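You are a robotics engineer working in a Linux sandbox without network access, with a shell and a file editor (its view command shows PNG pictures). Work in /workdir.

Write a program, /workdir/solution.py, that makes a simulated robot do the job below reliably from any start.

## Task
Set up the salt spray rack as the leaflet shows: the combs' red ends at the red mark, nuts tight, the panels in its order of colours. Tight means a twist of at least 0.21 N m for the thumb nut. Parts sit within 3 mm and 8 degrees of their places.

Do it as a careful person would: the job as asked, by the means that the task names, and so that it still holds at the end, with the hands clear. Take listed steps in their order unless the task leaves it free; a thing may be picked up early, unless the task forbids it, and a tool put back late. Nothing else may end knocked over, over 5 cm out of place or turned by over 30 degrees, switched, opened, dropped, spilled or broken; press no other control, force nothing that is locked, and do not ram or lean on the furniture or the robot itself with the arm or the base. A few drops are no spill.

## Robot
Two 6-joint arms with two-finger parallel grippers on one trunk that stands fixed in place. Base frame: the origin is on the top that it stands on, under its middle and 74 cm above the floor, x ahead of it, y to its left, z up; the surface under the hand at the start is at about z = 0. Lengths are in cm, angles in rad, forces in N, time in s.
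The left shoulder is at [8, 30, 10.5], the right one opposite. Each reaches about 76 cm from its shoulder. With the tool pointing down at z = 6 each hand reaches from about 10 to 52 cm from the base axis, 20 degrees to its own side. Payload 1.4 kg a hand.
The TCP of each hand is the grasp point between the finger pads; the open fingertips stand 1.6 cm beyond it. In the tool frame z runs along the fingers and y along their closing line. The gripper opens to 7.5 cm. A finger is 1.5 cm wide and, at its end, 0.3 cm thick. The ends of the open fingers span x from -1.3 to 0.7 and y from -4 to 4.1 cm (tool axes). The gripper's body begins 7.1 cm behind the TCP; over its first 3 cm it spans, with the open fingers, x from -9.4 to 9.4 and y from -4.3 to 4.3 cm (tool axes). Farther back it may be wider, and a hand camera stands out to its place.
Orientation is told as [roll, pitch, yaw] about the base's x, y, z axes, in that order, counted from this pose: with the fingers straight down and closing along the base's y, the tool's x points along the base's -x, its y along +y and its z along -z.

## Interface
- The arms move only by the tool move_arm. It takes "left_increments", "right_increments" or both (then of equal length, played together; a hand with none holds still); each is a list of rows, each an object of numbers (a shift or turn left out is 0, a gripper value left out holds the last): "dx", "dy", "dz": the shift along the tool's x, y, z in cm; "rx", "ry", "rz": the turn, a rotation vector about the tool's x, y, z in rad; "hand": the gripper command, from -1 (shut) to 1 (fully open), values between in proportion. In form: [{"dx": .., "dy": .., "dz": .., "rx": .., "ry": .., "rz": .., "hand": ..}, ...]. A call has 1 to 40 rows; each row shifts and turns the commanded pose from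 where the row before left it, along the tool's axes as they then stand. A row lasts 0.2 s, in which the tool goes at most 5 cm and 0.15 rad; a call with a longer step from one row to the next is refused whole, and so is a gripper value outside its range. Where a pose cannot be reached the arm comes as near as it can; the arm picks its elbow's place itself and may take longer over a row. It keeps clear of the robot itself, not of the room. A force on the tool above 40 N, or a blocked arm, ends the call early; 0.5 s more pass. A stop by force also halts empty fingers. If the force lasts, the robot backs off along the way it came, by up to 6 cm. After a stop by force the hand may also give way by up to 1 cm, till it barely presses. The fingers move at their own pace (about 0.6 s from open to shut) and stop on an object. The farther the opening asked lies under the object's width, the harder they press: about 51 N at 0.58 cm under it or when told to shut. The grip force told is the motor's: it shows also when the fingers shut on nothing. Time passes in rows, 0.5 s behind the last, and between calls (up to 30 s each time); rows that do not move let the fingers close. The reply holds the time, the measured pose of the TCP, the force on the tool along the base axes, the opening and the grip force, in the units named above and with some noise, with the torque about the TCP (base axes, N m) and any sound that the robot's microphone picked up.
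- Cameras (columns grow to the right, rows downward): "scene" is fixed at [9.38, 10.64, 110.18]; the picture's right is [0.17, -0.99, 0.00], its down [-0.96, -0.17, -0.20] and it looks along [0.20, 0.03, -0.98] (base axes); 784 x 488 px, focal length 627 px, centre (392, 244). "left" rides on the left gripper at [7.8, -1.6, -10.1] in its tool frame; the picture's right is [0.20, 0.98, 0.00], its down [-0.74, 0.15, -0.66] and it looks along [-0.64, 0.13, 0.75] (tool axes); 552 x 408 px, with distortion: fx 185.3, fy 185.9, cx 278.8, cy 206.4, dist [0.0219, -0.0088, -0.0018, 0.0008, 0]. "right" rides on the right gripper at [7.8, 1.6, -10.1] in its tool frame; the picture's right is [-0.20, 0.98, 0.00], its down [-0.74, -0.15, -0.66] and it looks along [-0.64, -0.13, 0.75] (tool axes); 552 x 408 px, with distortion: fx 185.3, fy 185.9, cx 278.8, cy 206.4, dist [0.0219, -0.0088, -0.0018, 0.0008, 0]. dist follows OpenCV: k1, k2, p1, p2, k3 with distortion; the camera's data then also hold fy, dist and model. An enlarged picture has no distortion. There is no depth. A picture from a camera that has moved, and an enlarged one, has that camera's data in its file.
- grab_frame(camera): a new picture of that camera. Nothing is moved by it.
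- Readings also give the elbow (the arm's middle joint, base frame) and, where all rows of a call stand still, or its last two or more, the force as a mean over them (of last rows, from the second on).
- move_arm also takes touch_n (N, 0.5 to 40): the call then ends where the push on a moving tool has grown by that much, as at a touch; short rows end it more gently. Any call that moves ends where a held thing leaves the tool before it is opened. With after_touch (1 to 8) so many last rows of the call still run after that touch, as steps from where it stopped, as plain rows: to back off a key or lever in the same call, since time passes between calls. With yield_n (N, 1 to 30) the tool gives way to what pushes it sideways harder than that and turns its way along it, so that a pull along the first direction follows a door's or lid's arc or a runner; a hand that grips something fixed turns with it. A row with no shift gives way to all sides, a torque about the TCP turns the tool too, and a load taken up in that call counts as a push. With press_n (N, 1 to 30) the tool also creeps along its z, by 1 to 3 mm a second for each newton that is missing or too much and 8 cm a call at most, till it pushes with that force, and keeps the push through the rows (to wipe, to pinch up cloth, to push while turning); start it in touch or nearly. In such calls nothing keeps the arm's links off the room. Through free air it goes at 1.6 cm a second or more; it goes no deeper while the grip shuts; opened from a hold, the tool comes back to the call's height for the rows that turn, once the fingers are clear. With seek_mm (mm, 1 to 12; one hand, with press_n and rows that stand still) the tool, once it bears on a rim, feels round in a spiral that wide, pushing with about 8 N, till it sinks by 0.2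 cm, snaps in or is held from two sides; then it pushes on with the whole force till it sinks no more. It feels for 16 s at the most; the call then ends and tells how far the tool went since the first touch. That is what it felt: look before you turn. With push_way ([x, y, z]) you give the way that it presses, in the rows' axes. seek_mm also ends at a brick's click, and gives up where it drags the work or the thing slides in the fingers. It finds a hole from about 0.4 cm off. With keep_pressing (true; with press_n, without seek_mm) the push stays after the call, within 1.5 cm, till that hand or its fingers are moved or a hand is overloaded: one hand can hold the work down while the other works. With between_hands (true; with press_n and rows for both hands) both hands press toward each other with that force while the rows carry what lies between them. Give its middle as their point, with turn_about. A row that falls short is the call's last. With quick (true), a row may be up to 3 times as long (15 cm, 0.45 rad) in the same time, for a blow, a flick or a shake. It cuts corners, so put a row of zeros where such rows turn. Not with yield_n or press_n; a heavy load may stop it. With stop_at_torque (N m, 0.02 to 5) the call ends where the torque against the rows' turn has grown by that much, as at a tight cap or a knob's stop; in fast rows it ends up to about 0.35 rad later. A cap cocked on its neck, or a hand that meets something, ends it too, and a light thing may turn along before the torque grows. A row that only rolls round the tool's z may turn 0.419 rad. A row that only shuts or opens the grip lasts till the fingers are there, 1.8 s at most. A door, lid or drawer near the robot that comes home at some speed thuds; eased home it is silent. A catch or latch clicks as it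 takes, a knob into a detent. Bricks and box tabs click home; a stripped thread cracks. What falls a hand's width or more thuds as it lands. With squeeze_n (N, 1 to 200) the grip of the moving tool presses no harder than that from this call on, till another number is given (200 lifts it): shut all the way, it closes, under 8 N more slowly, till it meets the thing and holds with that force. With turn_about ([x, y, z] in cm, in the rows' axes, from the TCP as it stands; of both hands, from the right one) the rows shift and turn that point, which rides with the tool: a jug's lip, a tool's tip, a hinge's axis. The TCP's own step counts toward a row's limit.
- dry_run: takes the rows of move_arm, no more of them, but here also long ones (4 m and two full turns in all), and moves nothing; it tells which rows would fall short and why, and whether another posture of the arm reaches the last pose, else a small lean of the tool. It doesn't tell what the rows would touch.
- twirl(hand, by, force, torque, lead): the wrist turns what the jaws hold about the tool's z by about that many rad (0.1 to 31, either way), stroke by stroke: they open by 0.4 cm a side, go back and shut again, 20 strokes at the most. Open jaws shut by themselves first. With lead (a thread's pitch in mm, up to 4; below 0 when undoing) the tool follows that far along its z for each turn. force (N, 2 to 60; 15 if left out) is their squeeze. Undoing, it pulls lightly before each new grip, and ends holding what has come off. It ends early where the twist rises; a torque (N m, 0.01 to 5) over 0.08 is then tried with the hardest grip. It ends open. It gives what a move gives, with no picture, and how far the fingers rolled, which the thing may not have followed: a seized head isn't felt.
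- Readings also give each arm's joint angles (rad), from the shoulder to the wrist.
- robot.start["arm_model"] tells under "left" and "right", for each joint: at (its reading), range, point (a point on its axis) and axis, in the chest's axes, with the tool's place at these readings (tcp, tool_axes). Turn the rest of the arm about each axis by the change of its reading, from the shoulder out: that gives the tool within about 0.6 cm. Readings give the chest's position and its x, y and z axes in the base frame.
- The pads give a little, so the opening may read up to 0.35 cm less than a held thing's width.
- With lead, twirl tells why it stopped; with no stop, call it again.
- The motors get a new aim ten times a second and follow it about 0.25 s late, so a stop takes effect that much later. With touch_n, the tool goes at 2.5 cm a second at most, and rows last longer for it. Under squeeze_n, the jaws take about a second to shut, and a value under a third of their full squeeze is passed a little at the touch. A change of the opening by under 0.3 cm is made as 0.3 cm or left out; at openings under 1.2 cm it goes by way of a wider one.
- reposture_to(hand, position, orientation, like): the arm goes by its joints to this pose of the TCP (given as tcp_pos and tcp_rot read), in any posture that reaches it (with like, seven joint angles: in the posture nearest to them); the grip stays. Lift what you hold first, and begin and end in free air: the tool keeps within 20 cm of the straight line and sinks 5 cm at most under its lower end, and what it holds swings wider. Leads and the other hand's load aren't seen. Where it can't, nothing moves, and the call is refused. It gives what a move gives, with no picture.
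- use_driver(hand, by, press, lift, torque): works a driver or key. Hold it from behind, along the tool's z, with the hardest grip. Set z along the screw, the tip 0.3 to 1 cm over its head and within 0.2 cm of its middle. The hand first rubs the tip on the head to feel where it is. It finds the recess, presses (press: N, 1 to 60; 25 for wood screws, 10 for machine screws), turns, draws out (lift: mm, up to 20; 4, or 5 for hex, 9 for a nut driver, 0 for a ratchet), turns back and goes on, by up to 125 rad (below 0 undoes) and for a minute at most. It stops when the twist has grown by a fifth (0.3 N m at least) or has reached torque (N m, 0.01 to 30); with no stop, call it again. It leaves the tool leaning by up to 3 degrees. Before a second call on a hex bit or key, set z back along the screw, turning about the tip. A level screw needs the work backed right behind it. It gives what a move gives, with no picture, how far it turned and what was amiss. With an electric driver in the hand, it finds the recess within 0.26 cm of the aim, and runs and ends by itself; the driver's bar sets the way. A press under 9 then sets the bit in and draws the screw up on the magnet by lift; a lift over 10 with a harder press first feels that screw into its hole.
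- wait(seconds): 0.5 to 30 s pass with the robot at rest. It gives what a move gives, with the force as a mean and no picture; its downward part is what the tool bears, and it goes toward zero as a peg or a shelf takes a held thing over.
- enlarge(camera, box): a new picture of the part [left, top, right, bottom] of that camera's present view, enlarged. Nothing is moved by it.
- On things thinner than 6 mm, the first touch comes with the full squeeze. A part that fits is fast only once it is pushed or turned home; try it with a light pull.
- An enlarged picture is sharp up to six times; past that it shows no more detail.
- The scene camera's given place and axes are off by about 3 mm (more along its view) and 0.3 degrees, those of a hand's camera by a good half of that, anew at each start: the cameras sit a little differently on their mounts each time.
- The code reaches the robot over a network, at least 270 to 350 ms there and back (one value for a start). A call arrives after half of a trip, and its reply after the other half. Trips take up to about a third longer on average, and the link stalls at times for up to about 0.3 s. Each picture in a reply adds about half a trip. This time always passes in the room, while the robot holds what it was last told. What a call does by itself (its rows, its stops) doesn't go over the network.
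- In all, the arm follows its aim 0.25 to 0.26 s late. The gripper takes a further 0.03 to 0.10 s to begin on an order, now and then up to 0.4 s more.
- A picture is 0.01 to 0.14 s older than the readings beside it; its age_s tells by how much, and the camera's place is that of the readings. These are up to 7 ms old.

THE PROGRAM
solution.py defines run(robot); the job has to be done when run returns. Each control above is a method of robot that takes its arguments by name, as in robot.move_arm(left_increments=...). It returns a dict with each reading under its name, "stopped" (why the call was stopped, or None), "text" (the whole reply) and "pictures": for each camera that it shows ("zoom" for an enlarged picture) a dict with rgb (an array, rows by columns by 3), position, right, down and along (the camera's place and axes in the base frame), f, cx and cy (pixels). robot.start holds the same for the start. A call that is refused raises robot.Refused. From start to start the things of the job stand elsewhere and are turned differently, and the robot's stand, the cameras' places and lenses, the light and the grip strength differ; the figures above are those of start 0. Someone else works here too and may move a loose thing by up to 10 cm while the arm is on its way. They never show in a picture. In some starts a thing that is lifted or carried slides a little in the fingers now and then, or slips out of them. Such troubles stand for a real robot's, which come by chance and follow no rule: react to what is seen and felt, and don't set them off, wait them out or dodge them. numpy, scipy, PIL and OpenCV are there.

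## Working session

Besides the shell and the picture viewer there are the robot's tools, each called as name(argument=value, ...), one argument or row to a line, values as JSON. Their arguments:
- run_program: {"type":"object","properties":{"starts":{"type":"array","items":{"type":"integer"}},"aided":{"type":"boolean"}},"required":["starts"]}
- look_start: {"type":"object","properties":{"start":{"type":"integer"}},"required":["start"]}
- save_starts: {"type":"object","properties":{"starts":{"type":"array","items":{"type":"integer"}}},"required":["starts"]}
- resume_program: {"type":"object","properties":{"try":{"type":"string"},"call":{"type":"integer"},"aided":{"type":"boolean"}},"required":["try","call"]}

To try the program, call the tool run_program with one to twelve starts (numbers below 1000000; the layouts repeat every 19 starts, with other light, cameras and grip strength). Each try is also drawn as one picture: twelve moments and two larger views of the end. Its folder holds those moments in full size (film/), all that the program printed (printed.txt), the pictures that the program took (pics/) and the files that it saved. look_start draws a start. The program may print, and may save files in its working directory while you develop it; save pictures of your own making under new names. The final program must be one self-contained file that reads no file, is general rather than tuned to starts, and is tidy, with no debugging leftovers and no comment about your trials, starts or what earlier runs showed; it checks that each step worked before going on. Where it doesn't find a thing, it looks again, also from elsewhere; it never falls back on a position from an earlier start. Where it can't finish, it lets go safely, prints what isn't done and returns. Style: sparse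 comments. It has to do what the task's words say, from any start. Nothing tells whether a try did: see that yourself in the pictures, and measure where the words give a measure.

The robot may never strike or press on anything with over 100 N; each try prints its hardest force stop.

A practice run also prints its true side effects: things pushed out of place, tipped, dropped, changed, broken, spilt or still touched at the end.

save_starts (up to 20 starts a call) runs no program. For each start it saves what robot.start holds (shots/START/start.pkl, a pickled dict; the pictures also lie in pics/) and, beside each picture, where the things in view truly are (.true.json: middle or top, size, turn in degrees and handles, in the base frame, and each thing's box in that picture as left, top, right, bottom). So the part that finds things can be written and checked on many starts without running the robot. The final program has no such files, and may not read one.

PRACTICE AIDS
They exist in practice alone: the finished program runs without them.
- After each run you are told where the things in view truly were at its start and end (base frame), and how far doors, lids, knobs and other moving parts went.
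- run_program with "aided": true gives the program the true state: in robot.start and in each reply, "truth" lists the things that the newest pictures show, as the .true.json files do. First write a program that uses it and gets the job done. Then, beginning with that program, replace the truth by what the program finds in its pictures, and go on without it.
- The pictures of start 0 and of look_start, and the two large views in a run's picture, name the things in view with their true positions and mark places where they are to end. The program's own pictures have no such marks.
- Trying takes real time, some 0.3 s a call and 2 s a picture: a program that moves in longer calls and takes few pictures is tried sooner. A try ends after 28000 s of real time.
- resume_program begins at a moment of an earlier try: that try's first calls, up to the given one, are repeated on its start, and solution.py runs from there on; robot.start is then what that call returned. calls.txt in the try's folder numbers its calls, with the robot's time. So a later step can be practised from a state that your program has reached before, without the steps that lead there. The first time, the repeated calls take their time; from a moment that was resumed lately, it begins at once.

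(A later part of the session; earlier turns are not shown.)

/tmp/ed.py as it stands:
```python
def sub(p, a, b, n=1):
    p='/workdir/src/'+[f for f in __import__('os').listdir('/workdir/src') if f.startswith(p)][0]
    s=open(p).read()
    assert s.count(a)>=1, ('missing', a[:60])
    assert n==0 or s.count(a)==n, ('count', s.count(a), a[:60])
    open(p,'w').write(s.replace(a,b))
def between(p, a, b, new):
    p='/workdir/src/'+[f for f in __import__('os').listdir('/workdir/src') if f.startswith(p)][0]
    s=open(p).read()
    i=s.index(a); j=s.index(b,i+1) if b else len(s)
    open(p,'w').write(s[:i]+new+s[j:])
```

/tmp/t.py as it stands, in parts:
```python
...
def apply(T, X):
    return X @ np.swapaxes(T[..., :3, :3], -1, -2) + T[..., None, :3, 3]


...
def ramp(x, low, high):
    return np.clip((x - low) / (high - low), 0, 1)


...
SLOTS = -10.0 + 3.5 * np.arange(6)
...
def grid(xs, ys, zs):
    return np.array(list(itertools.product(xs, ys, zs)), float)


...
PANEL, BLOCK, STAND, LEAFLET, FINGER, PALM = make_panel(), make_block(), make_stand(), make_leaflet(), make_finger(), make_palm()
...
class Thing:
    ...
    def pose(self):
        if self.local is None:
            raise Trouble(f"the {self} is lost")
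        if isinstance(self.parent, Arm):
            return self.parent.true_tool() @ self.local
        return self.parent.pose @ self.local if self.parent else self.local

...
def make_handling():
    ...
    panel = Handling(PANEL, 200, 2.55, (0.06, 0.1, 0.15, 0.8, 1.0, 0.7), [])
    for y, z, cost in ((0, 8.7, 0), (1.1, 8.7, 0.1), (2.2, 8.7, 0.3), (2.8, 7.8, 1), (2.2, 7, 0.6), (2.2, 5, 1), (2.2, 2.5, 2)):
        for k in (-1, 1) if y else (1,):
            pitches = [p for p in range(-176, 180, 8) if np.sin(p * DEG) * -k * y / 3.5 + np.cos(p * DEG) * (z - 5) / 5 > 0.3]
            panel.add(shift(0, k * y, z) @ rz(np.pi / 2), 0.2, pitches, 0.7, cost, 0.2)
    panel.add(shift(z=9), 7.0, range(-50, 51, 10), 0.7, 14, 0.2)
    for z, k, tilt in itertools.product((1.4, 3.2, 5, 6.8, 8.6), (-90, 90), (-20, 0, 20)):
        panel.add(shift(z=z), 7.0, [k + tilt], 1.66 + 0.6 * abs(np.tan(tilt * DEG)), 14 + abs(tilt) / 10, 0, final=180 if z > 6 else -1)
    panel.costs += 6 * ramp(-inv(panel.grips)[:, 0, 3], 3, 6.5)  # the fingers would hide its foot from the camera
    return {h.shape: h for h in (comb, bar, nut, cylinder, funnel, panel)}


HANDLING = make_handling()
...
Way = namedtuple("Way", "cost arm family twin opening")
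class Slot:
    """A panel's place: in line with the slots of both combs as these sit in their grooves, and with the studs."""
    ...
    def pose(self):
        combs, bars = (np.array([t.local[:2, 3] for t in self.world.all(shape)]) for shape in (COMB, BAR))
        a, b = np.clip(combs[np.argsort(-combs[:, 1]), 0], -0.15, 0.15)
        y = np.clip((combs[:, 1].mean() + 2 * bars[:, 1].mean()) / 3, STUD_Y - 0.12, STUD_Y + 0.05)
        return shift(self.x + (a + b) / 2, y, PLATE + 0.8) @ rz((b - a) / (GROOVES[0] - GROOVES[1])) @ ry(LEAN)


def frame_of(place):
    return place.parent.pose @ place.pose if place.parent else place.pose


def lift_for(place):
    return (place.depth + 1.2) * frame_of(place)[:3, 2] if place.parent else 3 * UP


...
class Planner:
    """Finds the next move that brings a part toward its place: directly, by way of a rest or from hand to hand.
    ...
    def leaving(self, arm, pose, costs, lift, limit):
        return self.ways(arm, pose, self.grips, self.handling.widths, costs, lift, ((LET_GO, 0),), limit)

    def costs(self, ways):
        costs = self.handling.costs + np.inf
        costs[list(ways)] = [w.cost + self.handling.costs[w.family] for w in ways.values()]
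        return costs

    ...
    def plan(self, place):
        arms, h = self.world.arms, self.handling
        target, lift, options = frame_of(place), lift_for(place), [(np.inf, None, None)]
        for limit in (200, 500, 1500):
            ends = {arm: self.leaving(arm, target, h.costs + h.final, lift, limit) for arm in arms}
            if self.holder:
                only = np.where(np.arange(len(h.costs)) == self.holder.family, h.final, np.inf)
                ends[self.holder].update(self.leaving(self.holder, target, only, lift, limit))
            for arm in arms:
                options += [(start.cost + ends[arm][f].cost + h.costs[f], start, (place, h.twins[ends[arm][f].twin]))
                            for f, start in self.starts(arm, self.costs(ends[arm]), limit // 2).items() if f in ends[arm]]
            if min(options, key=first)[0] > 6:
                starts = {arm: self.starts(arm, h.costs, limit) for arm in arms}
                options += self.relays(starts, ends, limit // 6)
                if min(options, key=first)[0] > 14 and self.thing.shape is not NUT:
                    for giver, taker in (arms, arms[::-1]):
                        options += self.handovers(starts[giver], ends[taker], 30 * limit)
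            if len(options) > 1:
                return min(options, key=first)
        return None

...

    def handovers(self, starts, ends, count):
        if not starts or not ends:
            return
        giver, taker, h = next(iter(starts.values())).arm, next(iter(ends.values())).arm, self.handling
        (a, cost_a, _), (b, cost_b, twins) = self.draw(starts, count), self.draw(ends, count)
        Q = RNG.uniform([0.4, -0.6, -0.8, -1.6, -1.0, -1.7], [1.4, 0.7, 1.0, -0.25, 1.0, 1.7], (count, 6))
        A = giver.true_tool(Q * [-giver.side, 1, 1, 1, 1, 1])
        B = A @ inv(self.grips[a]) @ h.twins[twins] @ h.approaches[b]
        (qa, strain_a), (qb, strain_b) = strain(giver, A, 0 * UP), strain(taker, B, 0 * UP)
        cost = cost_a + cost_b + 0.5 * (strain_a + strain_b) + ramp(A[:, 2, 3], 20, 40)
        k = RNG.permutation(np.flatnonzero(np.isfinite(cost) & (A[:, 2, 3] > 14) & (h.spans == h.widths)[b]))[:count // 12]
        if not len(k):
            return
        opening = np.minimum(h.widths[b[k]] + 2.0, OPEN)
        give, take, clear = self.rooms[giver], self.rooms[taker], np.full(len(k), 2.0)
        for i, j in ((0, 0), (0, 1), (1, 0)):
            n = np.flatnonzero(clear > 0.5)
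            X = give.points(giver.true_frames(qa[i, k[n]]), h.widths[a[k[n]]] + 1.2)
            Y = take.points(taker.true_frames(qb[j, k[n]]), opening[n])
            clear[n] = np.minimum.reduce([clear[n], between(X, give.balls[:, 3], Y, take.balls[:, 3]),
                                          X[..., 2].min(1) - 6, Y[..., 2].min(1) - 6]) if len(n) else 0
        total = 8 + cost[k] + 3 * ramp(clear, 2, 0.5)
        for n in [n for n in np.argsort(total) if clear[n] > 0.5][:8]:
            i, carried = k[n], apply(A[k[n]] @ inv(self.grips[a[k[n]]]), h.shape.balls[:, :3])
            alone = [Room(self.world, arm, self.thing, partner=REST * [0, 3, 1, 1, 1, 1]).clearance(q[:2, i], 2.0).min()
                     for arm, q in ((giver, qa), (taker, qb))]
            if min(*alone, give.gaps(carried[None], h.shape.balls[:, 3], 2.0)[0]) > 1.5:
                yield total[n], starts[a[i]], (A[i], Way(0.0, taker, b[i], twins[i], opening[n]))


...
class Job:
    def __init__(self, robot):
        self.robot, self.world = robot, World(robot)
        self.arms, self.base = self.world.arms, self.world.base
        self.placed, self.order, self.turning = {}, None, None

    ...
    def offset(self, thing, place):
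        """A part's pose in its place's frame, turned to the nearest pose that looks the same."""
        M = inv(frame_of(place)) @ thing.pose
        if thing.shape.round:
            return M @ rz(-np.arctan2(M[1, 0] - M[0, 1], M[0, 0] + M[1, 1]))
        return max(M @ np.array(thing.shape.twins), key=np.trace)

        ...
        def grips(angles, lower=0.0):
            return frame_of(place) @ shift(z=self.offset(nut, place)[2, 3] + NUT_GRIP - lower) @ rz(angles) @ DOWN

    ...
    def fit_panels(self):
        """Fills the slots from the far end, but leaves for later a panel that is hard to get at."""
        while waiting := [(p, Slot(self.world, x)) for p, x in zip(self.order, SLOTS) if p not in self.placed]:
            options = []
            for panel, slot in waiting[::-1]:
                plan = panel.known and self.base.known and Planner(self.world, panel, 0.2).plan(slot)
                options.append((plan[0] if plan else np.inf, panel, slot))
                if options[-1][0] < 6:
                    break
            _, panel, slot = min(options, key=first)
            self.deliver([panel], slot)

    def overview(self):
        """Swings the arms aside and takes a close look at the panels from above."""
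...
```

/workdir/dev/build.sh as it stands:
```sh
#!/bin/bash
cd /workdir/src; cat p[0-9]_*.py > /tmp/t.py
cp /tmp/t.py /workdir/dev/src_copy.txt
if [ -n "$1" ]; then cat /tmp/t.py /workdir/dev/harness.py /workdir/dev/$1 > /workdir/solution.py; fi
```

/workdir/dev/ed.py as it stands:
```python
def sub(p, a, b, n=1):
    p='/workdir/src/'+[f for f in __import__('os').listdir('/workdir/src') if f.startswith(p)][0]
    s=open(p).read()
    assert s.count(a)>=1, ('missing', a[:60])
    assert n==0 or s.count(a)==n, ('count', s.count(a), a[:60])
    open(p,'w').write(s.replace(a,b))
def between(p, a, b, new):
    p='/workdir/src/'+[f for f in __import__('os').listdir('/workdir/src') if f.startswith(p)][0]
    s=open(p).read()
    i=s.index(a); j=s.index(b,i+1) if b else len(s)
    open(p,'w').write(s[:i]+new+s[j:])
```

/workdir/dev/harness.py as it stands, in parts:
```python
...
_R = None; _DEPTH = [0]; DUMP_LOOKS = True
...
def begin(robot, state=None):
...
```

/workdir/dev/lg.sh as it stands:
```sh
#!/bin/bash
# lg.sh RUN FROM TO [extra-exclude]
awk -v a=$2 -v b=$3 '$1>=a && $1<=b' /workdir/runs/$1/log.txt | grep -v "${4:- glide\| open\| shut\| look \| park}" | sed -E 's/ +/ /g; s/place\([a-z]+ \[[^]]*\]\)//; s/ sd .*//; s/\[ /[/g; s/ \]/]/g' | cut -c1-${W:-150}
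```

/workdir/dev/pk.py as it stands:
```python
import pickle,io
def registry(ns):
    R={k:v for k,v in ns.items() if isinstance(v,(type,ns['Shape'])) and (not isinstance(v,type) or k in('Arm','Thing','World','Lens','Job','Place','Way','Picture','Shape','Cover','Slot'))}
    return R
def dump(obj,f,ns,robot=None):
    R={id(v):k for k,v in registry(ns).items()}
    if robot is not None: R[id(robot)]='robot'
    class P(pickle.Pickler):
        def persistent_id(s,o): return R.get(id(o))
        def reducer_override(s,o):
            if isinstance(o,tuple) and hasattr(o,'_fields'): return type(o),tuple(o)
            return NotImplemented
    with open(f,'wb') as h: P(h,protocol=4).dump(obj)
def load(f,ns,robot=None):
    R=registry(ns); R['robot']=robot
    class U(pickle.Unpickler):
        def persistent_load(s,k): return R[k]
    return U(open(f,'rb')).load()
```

View /workdir/view/s.png

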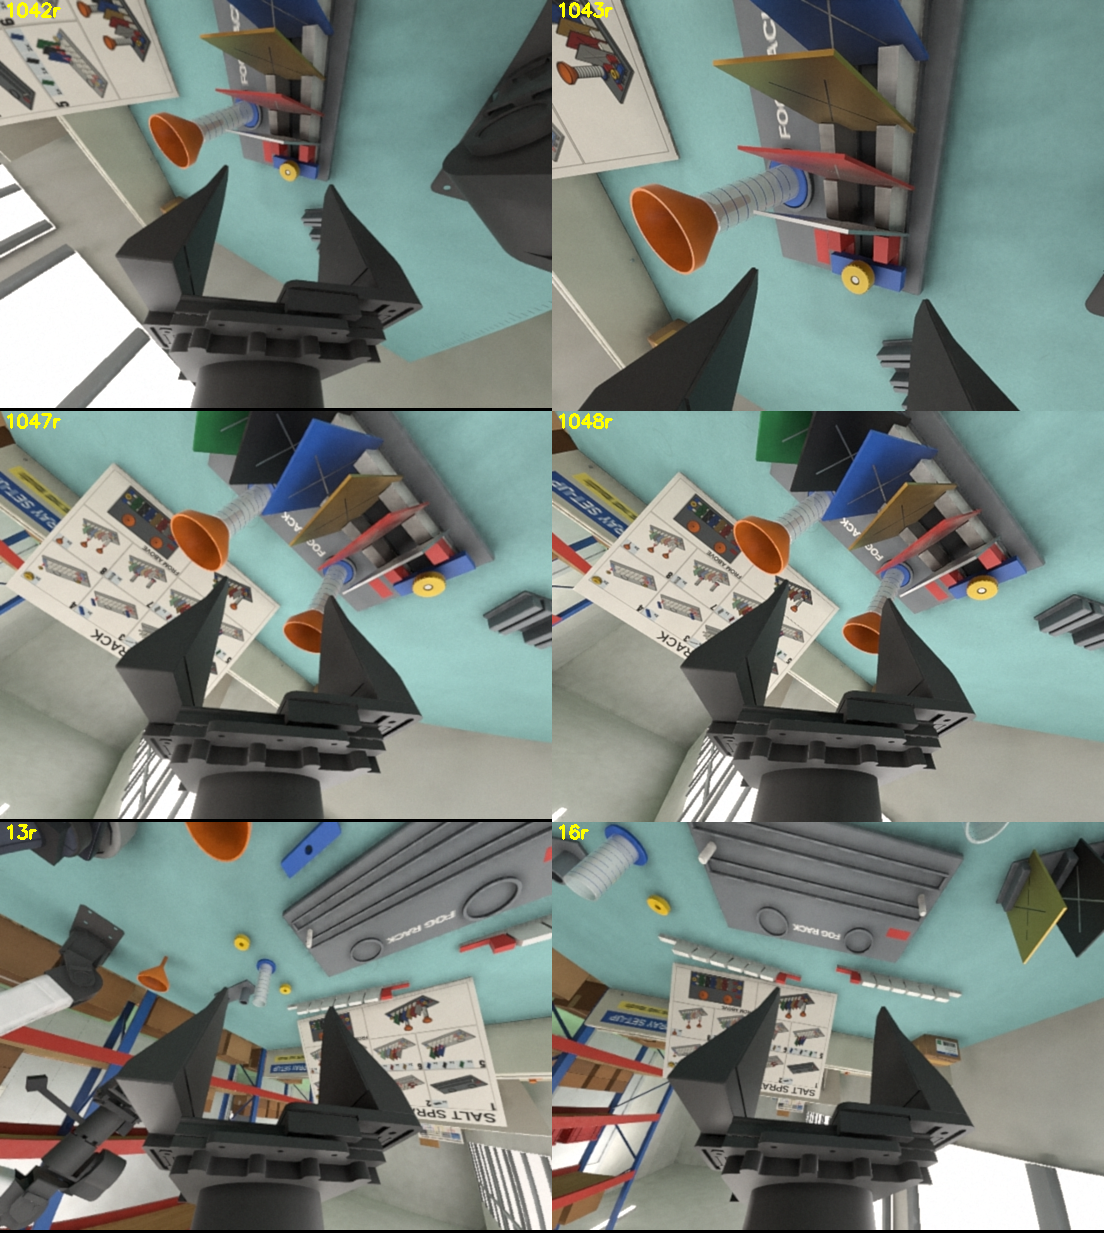

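```bash
cd /workdir/dev; export OMP_NUM_THREADS=1 OPENBLAS_NUM_THREADS=1; ls ../runs/044_start44/st | grep job | sort -V | tail -2; ls ../runs/044_start33/st | grep job | sort -V | tail -4; tail -2 ../runs/044_start33/calls.txt ../runs/044_start44/calls.txt | cut -c1-150
cat > e30.py <<'E'
def lat(job, tag):
    print(tag, np.array([job.offset(p, Slot(job.world, x))[1, 3] for p, x in zip(job.order, SLOTS)]), 'ref', Slot(job.world, 0).pose[1, 3].round(2))
def run(robot):
    if robot.start['t'] > 2000:
        job = begin(robot, '/workdir/runs/044_start33/st/job1812.pkl')
        job.placed = {t: p for t, p in job.placed.items() if t.shape is not PANEL}
        lat(job, 'before'); job.overview(); lat(job, 'after'); job.overview(); lat(job, 'again')
        return
    job = begin(robot, '/workdir/runs/044_start44/st/job758.pkl')
    job.placed = {t: Slot(job.world, p.x) if isinstance(p, Slot) else p for t, p in job.placed.items()}
    n = [0]; rec = Job.recover
    def recover(self):
        n[0] += 1
        if n[0] > 5: raise SystemExit
        rec(self)
    Job.recover = recover
    try:
        job.fit_panels()
        lat(job, 'before'); job.overview(); lat(job, 'after'); job.overview(); lat(job, 'again')
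    except SystemExit: print('exit', _R.n)
E
./build.sh e30.py
```

```text
job754.pkl
job758.pkl
job1738.pkl
job1763.pkl
job1798.pkl
job1812.pkl
tail: option used in invalid context -- 2
```

resume_program(
  try="044_start44",
  call=758,
)

```text
start 44: the program ran to its end; ended at 1441 s after 66 calls; force stops 0; side effects: fog panel1 is still touched; picture: runs/045_start44/film.png
truly, at the start (base frame, cm): rack base middle [31.2, 22.8, 2.5], turned -87.0 degrees; slotted comb middle [45.8, 47.2, 1.6], turned -91.0 degrees; clamp bar middle [30.1, -1.2, 0.5], turned 163.0 degrees; slotted comb middle [45.4, 15.3, 1.6], turned -91.0 degrees; clamp bar middle [38.4, -1.5, 0.5], turned 76.0 degrees; silver test panel middle [26.0, 52.8, 5.6], turned -53.0 degrees; red test panel middle [18.7, 62.3, 5.6], turned -53.0 degrees; gold test panel middle [30.9, 46.4, 5.6], turned -53.0 degrees; blue test panel middle [21.2, 59.1, 5.6], turned -53.0 degrees; black test panel middle [28.3, 49.9, 5.6], turned -53.0 degrees; green test panel middle [23.6, 56.0, 5.6], turned -53.0 degrees; fog cylinder middle [15.4, 16.3, 5.0], turned 50.0 degrees; fog funnel middle [15.4, -11.2, 3.9], turned 86.0 degrees; fog cylinder middle [27.5, -26.2, 5.0], turned -126.0 degrees; fog funnel middle [32.0, -11.8, 3.9], turned -96.0 degrees; thumb nut middle [24.6, -8.8, 0.8], turned 171.0 degrees
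truly, at the end (base frame, cm): rack base middle [31.1, 22.8, 2.5], turned -87.0 degrees; slotted comb middle [25.2, 22.5, 3.0], turned -87.0 degrees; clamp bar middle [28.1, 8.8, 2.9], turned 93.0 degrees; slotted comb middle [29.6, 22.7, 3.0], turned -87.0 degrees; clamp bar middle [26.8, 36.4, 2.9], turned 92.0 degrees; silver test panel middle [27.2, 30.7, 6.8], turned -87.0 degrees; red test panel middle [26.3, 74.8, 2.7], turned 68.0 degrees; gold test panel middle [27.3, 23.7, 6.8], turned -87.0 degrees; blue test panel middle [27.5, 20.2, 6.8], turned -87.0 degrees; black test panel middle [28.1, 16.7, 6.8], turned -87.0 degrees; green test panel middle [27.8, 13.2, 6.8], turned -87.0 degrees; fog cylinder middle [15.4, 16.3, 5.0], turned 50.0 degrees; fog funnel middle [15.4, -11.2, 3.9], turned 86.0 degrees; fog cylinder middle [27.5, -26.2, 5.0], turned -126.0 degrees; fog funnel middle [32.0, -11.8, 3.9], turned -96.0 degrees; thumb nut middle [26.7, 36.4, 4.2], turned 161.0 degrees
trying anew: no way to bring the red panel to its place
trying anew: no way to bring the red panel to its place
trying anew: no way to bring the red panel to its place
trying anew: no way to bring the red panel to its place
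trying anew: no way to bring the red panel to its place
trying anew: no way to bring the red panel to its place
exit 824
```

```bash
cd /workdir/dev; W=190 ./lg.sh 045_start44 754 830 'xxx' | head -70
```

```text
 758 1353s plan red panel14 [30.32 way(1.5 left f352 t0 o7.5) [[32.66 -5.53 14.93] way(0.0 right f98 t0 o2.2)]]
 758 1353s plan silver panel17 [0.93 way(0.1 left f12 t0 o2.2) [[0. 0. 0.]]]
 758 1353s deliver* [silver panel17] 
 758 1353s plan silver panel17 [0.80 way(0.1 left f86 t0 o2.2) [[0. 0. 0.]]]
 758 1353s pick* silver panel17 way(0.1 left f86 t0 o2.2)
 758 1353s park right
 758 1353s grasp silver panel17 way(0.1 left f86 t0 o2.2)
 759 1354s open 2.20 -> 2.20
 760 1355s resync left
 762 1358s travel left [25.16 51.73 16.9] [48. -1. 4. -21. -3. -9.]
 763 1358s look left {leaflet0:True base1:True block2:True stand13:True red panel14:True silver panel17:True}
 764 1358s look left zoom {silver panel17:True}
 766 1363s glide left [26.27 52.93 11.34] [49. 3. 14. -33. -3. -9.]
 767 1363s look left zoom {silver panel17:True}
 769 1366s glide left [26.7 53.24 10.01] [49. 3. 16. -37. -4. -9.]
 769 1366s settle 0.53
 770 1367s shut 200 -> 0.15
 772 1370s glide left [26.83 52.97 13.34] [48. 3. 8. -29. -4. -8.]
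 772 1370s check_hold left
 772 1370s find_again left silver panel17
 773 1370s plan silver panel17 [0.85 way(0.0 left f86 t0 o0.0) [[0. 0. 0.]]]
 773 1370s insert* silver panel17  [0. 0. 0.]
 773 1370s bring left silver panel17  [0. 0. 0.]
 773 1370s park right
 775 1376s travel left [28.18 27.06 17.11] [-20. -10. 14. -13. 21. 21.]
 776 1376s look left {leaflet0:True base1:True block2:True comb7:True comb8:True nut9:True bar11:True stand13:True red panel14:True blue panel15:True green panel16:True silver panel17:True b
 777 1376s look left zoom {base1:True comb7:True comb8:True nut9:True bar11:True blue panel15:True gold panel19:True silver panel17:True}
 777 1376s = watch True [0.17 -0.08 6.56] [-0.09 -0.31 0.28]
 779 1381s glide left [28.13 28.2 13.79] [-17. -12. 24. -22. 21. 19.]
 779 1381s enter left silver panel17  .
 780 1381s look left zoom {base1:True comb7:True comb8:True nut9:True bar11:True gold panel19:True silver panel17:True}
 780 1381s = watch True [0.21 0.04 3.01] [-0.01 0.11 -0.06]
 781 1384s settle 0.78
 782 1384s look left zoom {base1:True comb7:True comb8:True nut9:True bar11:True gold panel19:True silver panel17:True}
 782 1384s = watch True [-0.15 0.17 2.9] [0.91 -0.2 0.64]
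 783 1386s settle 0.78
 785 1388s touch -0.50 [0.09 -0.12 1.95] [-1.67 0.93 -0.42] aim [0. 0.] [0.04 0.03]
 785 1388s push_home left silver panel17  .
 787 1390s glide left [28. 29.02 12.01] [-15. -13. 28. -26. 20. 17.]
 788 1392s glide left [28. 29.22 11.39] [-15. -13. 30. -28. 20. 16.]
 788 1392s line_up left silver panel17  .
 789 1392s look left zoom {base1:True comb7:True comb8:True nut9:True bar11:True gold panel19:True silver panel17:True}
 789 1392s = watch True [0.04 -0.12 0.52] [-0.12 0.03 -0.07]
 791 1396s settle 0.85
 792 1396s look left zoom {base1:True comb7:True comb8:True nut9:True bar11:True gold panel19:True silver panel17:True}
 792 1396s = watch True [0.04 0.24 0.51] [0.33 0.3 -0.15]
 794 1400s leave left silver panel17 
 795 1401s let_go left silver panel17
 796 1402s open 3.05 -> 3.06
 798 1405s glide left [27.31 28.06 14.16] [-19. -13. 23. -19. 22. 20.]
 799 1405s look left zoom {base1:True comb7:True comb8:True nut9:True bar11:True silver panel17:True gold panel19:True}
 799 1405s = watch True [-0.05 0.03 0.01] [-0.67 2.78 -0.13]
 799 1405s plan red panel14 [30.53 way(1.4 left f352 t0 o7.5) [[12.4 -1.57 18.15] way(0.0 right f98 t0 o2.2)]]
 799 1405s deliver* [red panel14] 
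 799 1405s plan red panel14 [30.69 way(1.5 left f328 t0 o7.5) [[29.46 7.22 14.63] way(0.0 right f98 t0 o2.2)]]
 799 1405s pick* red panel14 way(1.5 left f328 t0 o7.5)
 799 1405s park right
 799 1405s grasp red panel14 way(1.5 left f328 t0 o7.5)
 800 1408s open 7.50 -> 7.47
 802 1414s travel left [21.83 70.25 8.55] [70. 28. -13. -36. -9. -17.]
 803 1414s look left {block2:True red panel14:True}
 804 1414s look left zoom {red panel14:True}
 806 1418s glide left [22.84 71.4 4.29] [70. 32. -10. -44. -9. -16.]
 807 1418s look left zoom {red panel14:True}
 812 1425s settle 1.30
 814 1428s glide left [23.48 71.9 1.84] [69. 35. -9. -47. -9. -15.]
 814 1428s settle 0.85
 815 1430s glide left [23.45 71.93 1.62] [69. 35. -8. -48. -9. -15.]
 816 1431s shut 200 -> 6.90
 818 1434s glide left [23.34 71.61 4.3] [69. 34. -13. -41. -9. -15.]
```

```bash
cd /workdir/dev; W=190 ./lg.sh 045_start44 818 830 'xxx' | head -30;  python lk.py 045_start44 807 819r 819 820r 820 822r 822 2>&1 | tail -3
```

```text
 818 1434s glide left [23.34 71.61 4.3] [69. 34. -13. -41. -9. -15.]
 818 1434s check_hold left
 818 1434s find_again left red panel14
 819 1434s plan red panel14 None
 819 1434s recover
 820 1436s plan red panel14 None
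 820 1436s recover
 821 1437s plan red panel14 None
 821 1437s recover
 822 1438s plan red panel14 None
 822 1438s recover
 823 1439s plan red panel14 None
 823 1439s recover
 824 1441s plan red panel14 None
    return U(open(f,'rb')).load()
             ~~~~^^^^^^^^
FileNotFoundError: [Errno 2] No such file or directory: '../runs/045_start44/st/look820.pkl'
```

```bash
cd /workdir/dev; export OMP_NUM_THREADS=1 OPENBLAS_NUM_THREADS=1; ls ../runs/045_start44/st; cat > y17.py <<'E'
from why import *
import pk
j=pk.load('../runs/045_start44/st/look819.pkl',vars(TT)); w=j.world
t=w.things[14]; h=HANDLING[PANEL]; print(inv(t.local), h.grips[328])
slot=Slot(w,SLOTS[1])
p=Planner(w,t,0.2)
for limit in (200,500,1500):
    ends={arm:p.leaving(arm,frame_of(slot),h.costs+h.final,lift_for(slot),limit) for arm in w.arms}
    print({a.name:[(f,round(x.cost+h.costs[f],1)) for f,x in e.items()] for a,e in ends.items()})
    starts={arm:p.starts(arm,h.costs,limit) for arm in w.arms}
    print([round(x[0],1) for x in p.handovers(starts[w.arms[0]],ends[w.arms[1]],30*limit)])
E
python y17.py | cut -c1-900
```

```text
job758.pkl
job773.pkl
job799.pkl
look763.pkl
look764.pkl
look767.pkl
look773.pkl
look776.pkl
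look777.pkl
look780.pkl
look782.pkl
look789.pkl
look792.pkl
look799.pkl
look803.pkl
look804.pkl
look807.pkl
look819.pkl
[[ 0.35  0.    0.94 -1.5 ]
 [ 0.    1.    0.    0.  ]
 [-0.94 -0.    0.35  0.8 ]
 [ 0.    0.    0.    1.  ]] [[ 0.34  0.    0.94 -1.77]
 [ 0.    1.    0.    0.  ]
 [-0.94  0.    0.34  0.76]
 [ 0.    0.    0.    1.  ]]
{'left': [(np.int64(51), np.float64(0.9)), (np.int64(150), np.float64(1.0)), (np.int64(152), np.float64(1.2)), (np.int64(171), np.float64(1.8)), (np.int64(115), np.float64(1.1)), (np.int64(88), np.float64(1.2)), (np.int64(234), np.float64(1.5)), (np.int64(97), np.float64(1.1)), (np.int64(146), np.float64(1.8)), (np.int64(236), np.float64(1.2)), (np.int64(211), np.float64(1.6)), (np.int64(84), np.float64(0.9)), (np.int64(213), np.float64(2.1)), (np.int64(119), np.float64(1.8)), (np.int64(25), np.float64(1.2)), (np.int64(19), np.float64(1.1)), (np.int64(154), np.float64(1.4)), (np.int64(47), np.float64(1.2)), (np.int64(8), np.float64(1.1)), (np.int64(95), np.float64(1.1)), (np.int64(104), np.float64(1.5)), (np.int64(23), np.float64(1.0)), (np.int64(36), np.float64(1.1)), (np.int64(82), np.float64(1.2)), (np.int64(86), np.float64(1.0)), (np.int64(40), np.float64(1.2)), (np.int64(10), np.flo
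[]
{'left': [(np.int64(84), np.float64(0.9)), (np.int64(49), np.float64(1.0)), (np.int64(82), np.float64(1.2)), (np.int64(99), np.float64(1.3)), (np.int64(238), np.float64(1.3)), (np.int64(55), np.float64(1.5)), (np.int64(40), np.float64(1.2)), (np.int64(199), np.float64(2.2)), (np.int64(42), np.float64(1.3)), (np.int64(21), np.float64(1.0)), (np.int64(231), np.float64(3.5)), (np.int64(47), np.float64(1.3)), (np.int64(23), np.float64(0.8)), (np.int64(240), np.float64(1.8)), (np.int64(113), np.float64(1.2)), (np.int64(236), np.float64(1.1)), (np.int64(51), np.float64(0.9)), (np.int64(53), np.float64(1.2)), (np.int64(194), np.float64(1.9)), (np.int64(27), np.float64(1.5)), (np.int64(86), np.float64(0.9)), (np.int64(95), np.float64(1.1)), (np.int64(115), np.float64(1.0)), (np.int64(93), np.float64(1.2)), (np.int64(154), np.float64(1.4)), (np.int64(205), np.float64(1.8)), (np.int64(213), np.flo
[]
{'left': [(np.int64(86), np.float64(1.0)), (np.int64(99), np.float64(1.2)), (np.int64(82), np.float64(1.3)), (np.int64(23), np.float64(0.8)), (np.int64(49), np.float64(0.9)), (np.int64(8), np.float64(1.2)), (np.int64(80), np.float64(1.5)), (np.int64(88), np.float64(1.1)), (np.int64(234), np.float64(1.5)), (np.int64(84), np.float64(0.8)), (np.int64(40), np.float64(1.2)), (np.int64(93), np.float64(1.3)), (np.int64(101), np.float64(2.0)), (np.int64(238), np.float64(1.4)), (np.int64(12), np.float64(1.1)), (np.int64(25), np.float64(1.1)), (np.int64(27), np.float64(1.4)), (np.int64(21), np.float64(1.0)), (np.int64(214), np.float64(3.6)), (np.int64(166), np.float64(2.1)), (np.int64(207), np.float64(1.4)), (np.int64(148), np.float64(1.5)), (np.int64(38), np.float64(1.1)), (np.int64(42), np.float64(1.2)), (np.int64(95), np.float64(1.2)), (np.int64(14), np.float64(1.1)), (np.int64(152), np.float64
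[]
```

```bash
cd /workdir/dev; export OMP_NUM_THREADS=1 OPENBLAS_NUM_THREADS=1; cat > y17.py <<'E'
from why import *
import pk
j=pk.load('../runs/045_start44/st/look819.pkl',vars(TT)); w=j.world
t=w.things[14]; h=HANDLING[PANEL]
slot=Slot(w,SLOTS[1])
p=Planner(w,t,0.2); L,R=w.arms
e=p.leaving(R,frame_of(slot),h.costs+h.final,lift_for(slot),1500); print({int(f):round(float(x.cost+h.costs[f]),1) for f,x in e.items()})
for fam in range(328,388):
    p.grips=h.grips.copy()
    r=[round(float(x[0]),1) for x in p.handovers({fam:Way(0.0,L,fam,0,0)},e,15000)]
    print(fam,h.grips[fam][:3,3],h.grips[fam][:3,2],h.grips[fam][:3,0],round(h.costs[fam],1),len(r),r[:1])
E
python y17.py | cut -c1-400
```

```text
{}
328 [-1.77  0.    0.76] [0.94 0.   0.34] [ 0.34  0.   -0.94] 16.0 0 []
329 [-1.77 -0.    0.76] [0.94 0.   0.34] [-0.34 -0.    0.94] 16.0 0 []
330 [-1.66  0.    1.4 ] [1. 0. 0.] [ 0.  0. -1.] 14.0 0 []
331 [-1.66 -0.    1.4 ] [ 1.  0. -0.] [ 0. -0.  1.] 14.0 0 []
332 [-1.77  0.    2.04] [ 0.94  0.   -0.34] [-0.34  0.   -0.94] 16.0 0 []
333 [-1.77 -0.    2.04] [ 0.94  0.   -0.34] [ 0.34 -0.    0.94] 16.0 0 []
334 [1.77 0.   2.04] [-0.94  0.   -0.34] [-0.34  0.    0.94] 16.0 0 []
335 [ 1.77 -0.    2.04] [-0.94  0.   -0.34] [ 0.34 -0.   -0.94] 16.0 0 []
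336 [1.66 0.   1.4 ] [-1.  0. -0.] [-0.  0.  1.] 14.0 0 []
337 [ 1.66 -0.    1.4 ] [-1.  0.  0.] [-0. -0. -1.] 14.0 0 []
338 [1.77 0.   0.76] [-0.94  0.    0.34] [0.34 0.   0.94] 16.0 0 []
339 [ 1.77 -0.    0.76] [-0.94  0.    0.34] [-0.34 -0.   -0.94] 16.0 0 []
340 [-1.77  0.    2.56] [0.94 0.   0.34] [ 0.34  0.   -0.94] 16.0 0 []
341 [-1.77 -0.    2.56] [0.94 0.   0.34] [-0.34 -0.    0.94] 16.0 0 []
342 [-1.66  0.    3.2 ] [1. 0. 0.] [ 0.  0. -1.] 14.0 0 []
343 [-1.66 -0.    3.2 ] [ 1.  0. -0.] [ 0. -0.  1.] 14.3 0 []
344 [-1.77  0.    3.84] [ 0.94  0.   -0.34] [-0.34  0.   -0.94] 16.0 0 []
345 [-1.77 -0.    3.84] [ 0.94  0.   -0.34] [ 0.34 -0.    0.94] 16.0 0 []
346 [1.77 0.   3.84] [-0.94  0.   -0.34] [-0.34  0.    0.94] 16.0 0 []
347 [ 1.77 -0.    3.84] [-0.94  0.   -0.34] [ 0.34 -0.   -0.94] 16.0 0 []
348 [1.66 0.   3.2 ] [-1.  0. -0.] [-0.  0.  1.] 14.3 0 []
349 [ 1.66 -0.    3.2 ] [-1.  0.  0.] [-0. -0. -1.] 14.0 0 []
350 [1.77 0.   2.56] [-0.94  0.    0.34] [0.34 0.   0.94] 16.0 0 []
351 [ 1.77 -0.    2.56] [-0.94  0.    0.34] [-0.34 -0.   -0.94] 16.0 0 []
352 [-1.77  0.    4.36] [0.94 0.   0.34] [ 0.34  0.   -0.94] 16.0 0 []
353 [-1.77 -0.    4.36] [0.94 0.   0.34] [-0.34 -0.    0.94] 18.9 0 []
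354 [-1.66  0.    5.  ] [1. 0. 0.] [ 0.  0. -1.] 14.0 0 []
355 [-1.66 -0.    5.  ] [ 1.  0. -0.] [ 0. -0.  1.] 17.4 0 []
356 [-1.77  0.    5.64] [ 0.94  0.   -0.34] [-0.34  0.   -0.94] 16.0 0 []
357 [-1.77 -0.    5.64] [ 0.94  0.   -0.34] [ 0.34 -0.    0.94] 18.9 0 []
358 [1.77 0.   5.64] [-0.94  0.   -0.34] [-0.34  0.    0.94] 18.9 0 []
359 [ 1.77 -0.    5.64] [-0.94  0.   -0.34] [ 0.34 -0.   -0.94] 16.0 0 []
360 [1.66 0.   5.  ] [-1.  0. -0.] [-0.  0.  1.] 17.4 0 []
361 [ 1.66 -0.    5.  ] [-1.  0.  0.] [-0. -0. -1.] 14.0 0 []
362 [1.77 0.   4.36] [-0.94  0.    0.34] [0.34 0.   0.94] 18.9 0 []
363 [ 1.77 -0.    4.36] [-0.94  0.    0.34] [-0.34 -0.   -0.94] 16.0 0 []
364 [-1.77  0.    6.16] [0.94 0.   0.34] [ 0.34  0.   -0.94] 16.0 0 []
365 [-1.77 -0.    6.16] [0.94 0.   0.34] [-0.34 -0.    0.94] 21.8 0 []
366 [-1.66  0.    6.8 ] [1. 0. 0.] [ 0.  0. -1.] 14.0 0 []
367 [-1.66 -0.    6.8 ] [ 1.  0. -0.] [ 0. -0.  1.] 20.0 0 []
368 [-1.77  0.    7.44] [ 0.94  0.   -0.34] [-0.34  0.   -0.94] 16.0 0 []
369 [-1.77 -0.    7.44] [ 0.94  0.   -0.34] [ 0.34 -0.    0.94] 21.8 0 []
370 [1.77 0.   7.44] [-0.94  0.   -0.34] [-0.34  0.    0.94] 21.8 0 []
371 [ 1.77 -0.    7.44] [-0.94  0.   -0.34] [ 0.34 -0.   -0.94] 16.0 0 []
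372 [1.66 0.   6.8 ] [-1.  0. -0.] [-0.  0.  1.] 20.0 0 []
373 [ 1.66 -0.    6.8 ] [-1.  0.  0.] [-0. -0. -1.] 14.0 0 []
374 [1.77 0.   6.16] [-0.94  0.    0.34] [0.34 0.   0.94] 21.8 0 []
375 [ 1.77 -0.    6.16] [-0.94  0.    0.34] [-0.34 -0.   -0.94] 16.0 0 []
376 [-1.77  0.    7.96] [0.94 0.   0.34] [ 0.34  0.   -0.94] 16.0 0 []
377 [-1.77 -0.    7.96] [0.94 0.   0.34] [-0.34 -0.    0.94] 22.0 0 []
378 [-1.66  0.    8.6 ] [1. 0. 0.] [ 0.  0. -1.] 14.0 0 []
379 [-1.66 -0.    8.6 ] [ 1.  0. -0.] [ 0. -0.  1.] 20.0 0 []
380 [-1.77  0.    9.24] [ 0.94  0.   -0.34] [-0.34  0.   -0.94] 16.0 0 []
381 [-1.77 -0.    9.24] [ 0.94  0.   -0.34] [ 0.34 -0.    0.94] 22.0 0 []
382 [1.77 0.   9.24] [-0.94  0.   -0.34] [-0.34  0.    0.94] 22.0 0 []
383 [ 1.77 -0.    9.24] [-0.94  0.   -0.34] [ 0.34 -0.   -0.94] 16.0 0 []
384 [1.66 0.   8.6 ] [-1.  0. -0.] [-0.  0.  1.] 20.0 0 []
385 [ 1.66 -0.    8.6 ] [-1.  0.  0.] [-0. -0. -1.] 14.0 0 []
386 [1.77 0.   7.96] [-0.94  0.    0.34] [0.34 0.   0.94] 22.0 0 []
387 [ 1.77 -0.    7.96] [-0.94  0.    0.34] [-0.34 -0.   -0.94] 16.0 0 []
```

```bash
cd /workdir/dev; export OMP_NUM_THREADS=1 OPENBLAS_NUM_THREADS=1; cat > /tmp/c.py <<'E'
from ed import *
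sub('p6','''                        options += self.handovers(starts[giver], ends[taker], 30 * limit)
''','''                        options += self.handovers(starts[giver], ends[taker], 30 * limit)
                        if len(options) == 1 and limit > 200:
                            options += self.handovers(starts[giver], self.givers(taker, ends[giver]), 30 * limit)
''')
sub('p6','''    def handovers(self, starts, ends, count):''','''    def givers(self, arm, ends):
        """Grips from which an arm can pass the part on."""
        ways = {f: Way(0.0, arm, f, 0, 0) for f in range(len(self.grips))}
        return {way.family: way._replace(cost=cost) for _ in range(4) for cost, way, _ in self.handovers(ways, ends, 6000)}

    def handovers(self, starts, ends, count):''')
sub('p7','options.append((plan[0] if plan else np.inf, panel, slot))','options.append((plan[0] * (panel.parent is self.block) if plan else np.inf, panel, slot))')
sub('p7','self.arms, self.base = self.world.arms, self.world.base','self.arms, self.base, self.block = self.world.arms, self.world.base, self.world.block')
sub('p7','(panel.parent is self.block)','(panel.parent is self.world.block)')
sub('p7','self.arms, self.base, self.block = self.world.arms, self.world.base, self.world.block','self.arms, self.base = self.world.arms, self.world.base')
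E
python /tmp/c.py; ./build.sh; cat > y17.py <<'E'
from why import *
import pk
j=pk.load('../runs/045_start44/st/look819.pkl',vars(TT)); w=j.world
t=w.things[14]; h=HANDLING[PANEL]
slot=Slot(w,SLOTS[1]); L,R=w.arms; keep=t.local
for i in range(6):
    t.parent,t.local=L,keep; L.held,L.family,R.held=t,328,None
    for k in range(4):
        t0=time.time(); r=Planner(w,t,0.2).plan(slot)
        if not r: print('none'); break
        c,way,(where,how)=r; print(round(time.time()-t0,1),round(c,1),way.arm.name,way.family,end=' -> ')
        if isinstance(how,Way): t.parent.held=None; t.parent,t.local=how.arm,inv(h.grips[how.family]); how.arm.held,how.arm.family=t,how.family
        else: print(where is slot); break
E
python y17.py | cut -c1-400
```

```text
0.7 44.0 left 328 -> 0.1 13.7 right 291 -> 0.1 1.7 left 190 -> True
0.5 47.2 left 328 -> 0.1 14.1 right 290 -> 0.1 1.4 left 163 -> True
0.6 45.5 left 328 -> 0.1 14.1 right 270 -> 0.1 1.0 left 21 -> True
0.5 44.6 left 328 -> 0.1 13.2 right 291 -> 0.1 1.0 left 49 -> True
1.4 44.3 left 328 -> 0.1 13.2 right 270 -> 0.1 1.0 left 49 -> True
0.5 45.0 left 328 -> 0.1 13.8 right 290 -> 0.1 1.0 left 49 -> True
```

```bash
cd /workdir/dev; export OMP_NUM_THREADS=1 OPENBLAS_NUM_THREADS=1; cat > /tmp/c.py <<'E'
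from ed import *
sub('p6','''    panel.costs += 6 * ramp(-inv(panel.grips)[:, 0, 3], 3, 6.5)  # the fingers would hide its foot from the camera
''','''    hidden = -apply(inv(panel.grips), grid([0], [0], (0, 5)))[..., 0]  # its foot and middle, behind the fingers
    panel.costs += 6 * ramp(hidden, np.array([3, 2.2]), np.array([6.5, 3.8])).max(1) * (panel.widths < 1)
''')
E
python /tmp/c.py; ./build.sh; python y17.py; timeout 550 python t13.py 2>&1 | cut -c1-220
```

```text
0.5 47.4 left 328 -> 0.1 14.5 right 302 -> 0.1 1.2 left 209 -> True
0.5 44.4 left 328 -> 0.1 14.2 right 270 -> 0.1 1.8 left 240 -> True
0.6 46.3 left 328 -> 0.1 14.6 right 259 -> 0.1 0.9 left 23 -> True
0.5 44.6 left 328 -> 0.1 15.7 right 247 -> 0.1 1.5 left 102 -> True
0.5 46.4 left 328 -> 0.1 15.5 right 281 -> 0.1 1.0 left 23 -> True
0.5 45.3 left 328 -> 0.1 14.9 right 304 -> 0.1 1.0 left 115 -> True
0 4s L2 L3 L3 R2 L1 R2 L2 L2 L2 L2 L1 L1 L0 R1 L1 R1
1 6s L1 R4 bar:R8>L2 bar:R11s nut:R3>L0 R4 L4 L4 L3 L2 L2 L2 L2 R1 L1 R1
2 2s L2 L2 L2 L3 L0 L0 L1 L1 L1 L1 L1 L1 L1 L1 L1 L1
4 3s L1 L1 L3 R2 L0 L0 L2 L2 L1 L1 L1 L1 L0 R2 L1 R2
5 4s L1 L2 L3 bar:L10s L0 L0 L2 L2 L3 L1 pan:L9>baL1 L1 L1 R4 L1 L3
6 3s L1 L2 L2 R3 L2 R3 L2 L2 L1 L1 L1 L1 L0 R1 L1 L1
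3 15s L1 R2 L3 R5 nut:R3>L0 nut:R6>R6>FAIL L4 L4 L3 L3 L2 L2 R1 R1 R3 R1
7 6s R1 L4 R2 bar:R11>R3 R0 R0 R2 pan:R9>baR3 pan:R9>baR4 pan:R10>baR2 R1 R1 R0 R1 R1 fun:R9>R1
9 2s L1 L3 L3 L5 L1 L0 L2 L2 L2 L2 L3 L1 L1 R4 L1 L1
8 3s R2 L2 R2 R5 R1 R1 pan:L10>baR2 R4 pan:L9>baR1 R1 pan:L7 R3 R0 R1 R1 R2
10 4s R1 R3 R2 R2 R1 R0 pan:L9>baR0 R3 pan:L9>baR0 R1 pan:L10>blR2 L5 R0 R0 R1 R1
12 3s L1 L2 L2 L3 L0 L2 L2 L2 L3 L1 pan:L13>blL1 L1 L0 L0 L1 L4
11 8s R2 R2 R3 bar:[funnel]R4>R8>R2 R1 R0 R2 R2 pan:R8>baR0 R0 pan:L10>blR0 R1 R0 R0 R1 R1
13 4s R1 R2 R2 R2 R1 R0 pan:R16e pan:R11>baR0 pan:L11>blR3 R1 pan:L10>blR1 R4 R1 R1 R1 R1
14 5s L1 com:L5>L1 L2 bar:R8>L2 L0 R2 L2 L1 L1 L1 L1 L1 L0 R1 L1 L2
15 4s R2 com:L5>L1 R2 R4 R0 R1 L0 L0 L0 L0 L0 L0 R0 L1 R1 R1
16 4s L1 R2 R2 R3 R0 nut:R5>L0 L0 L0 L0 L0 L0 L0 R0 R1 R1 R1
17 4s L2 L3 L3 bar:L14h L1 L2 L3 L3 L2 L2 L2 L2 L1 R1 L1 L2
18 3s L1 L2 L2 bar:L7 L0 L0 L2 L1 L1 L1 L1 L1 L0 L1 L1 L1
```

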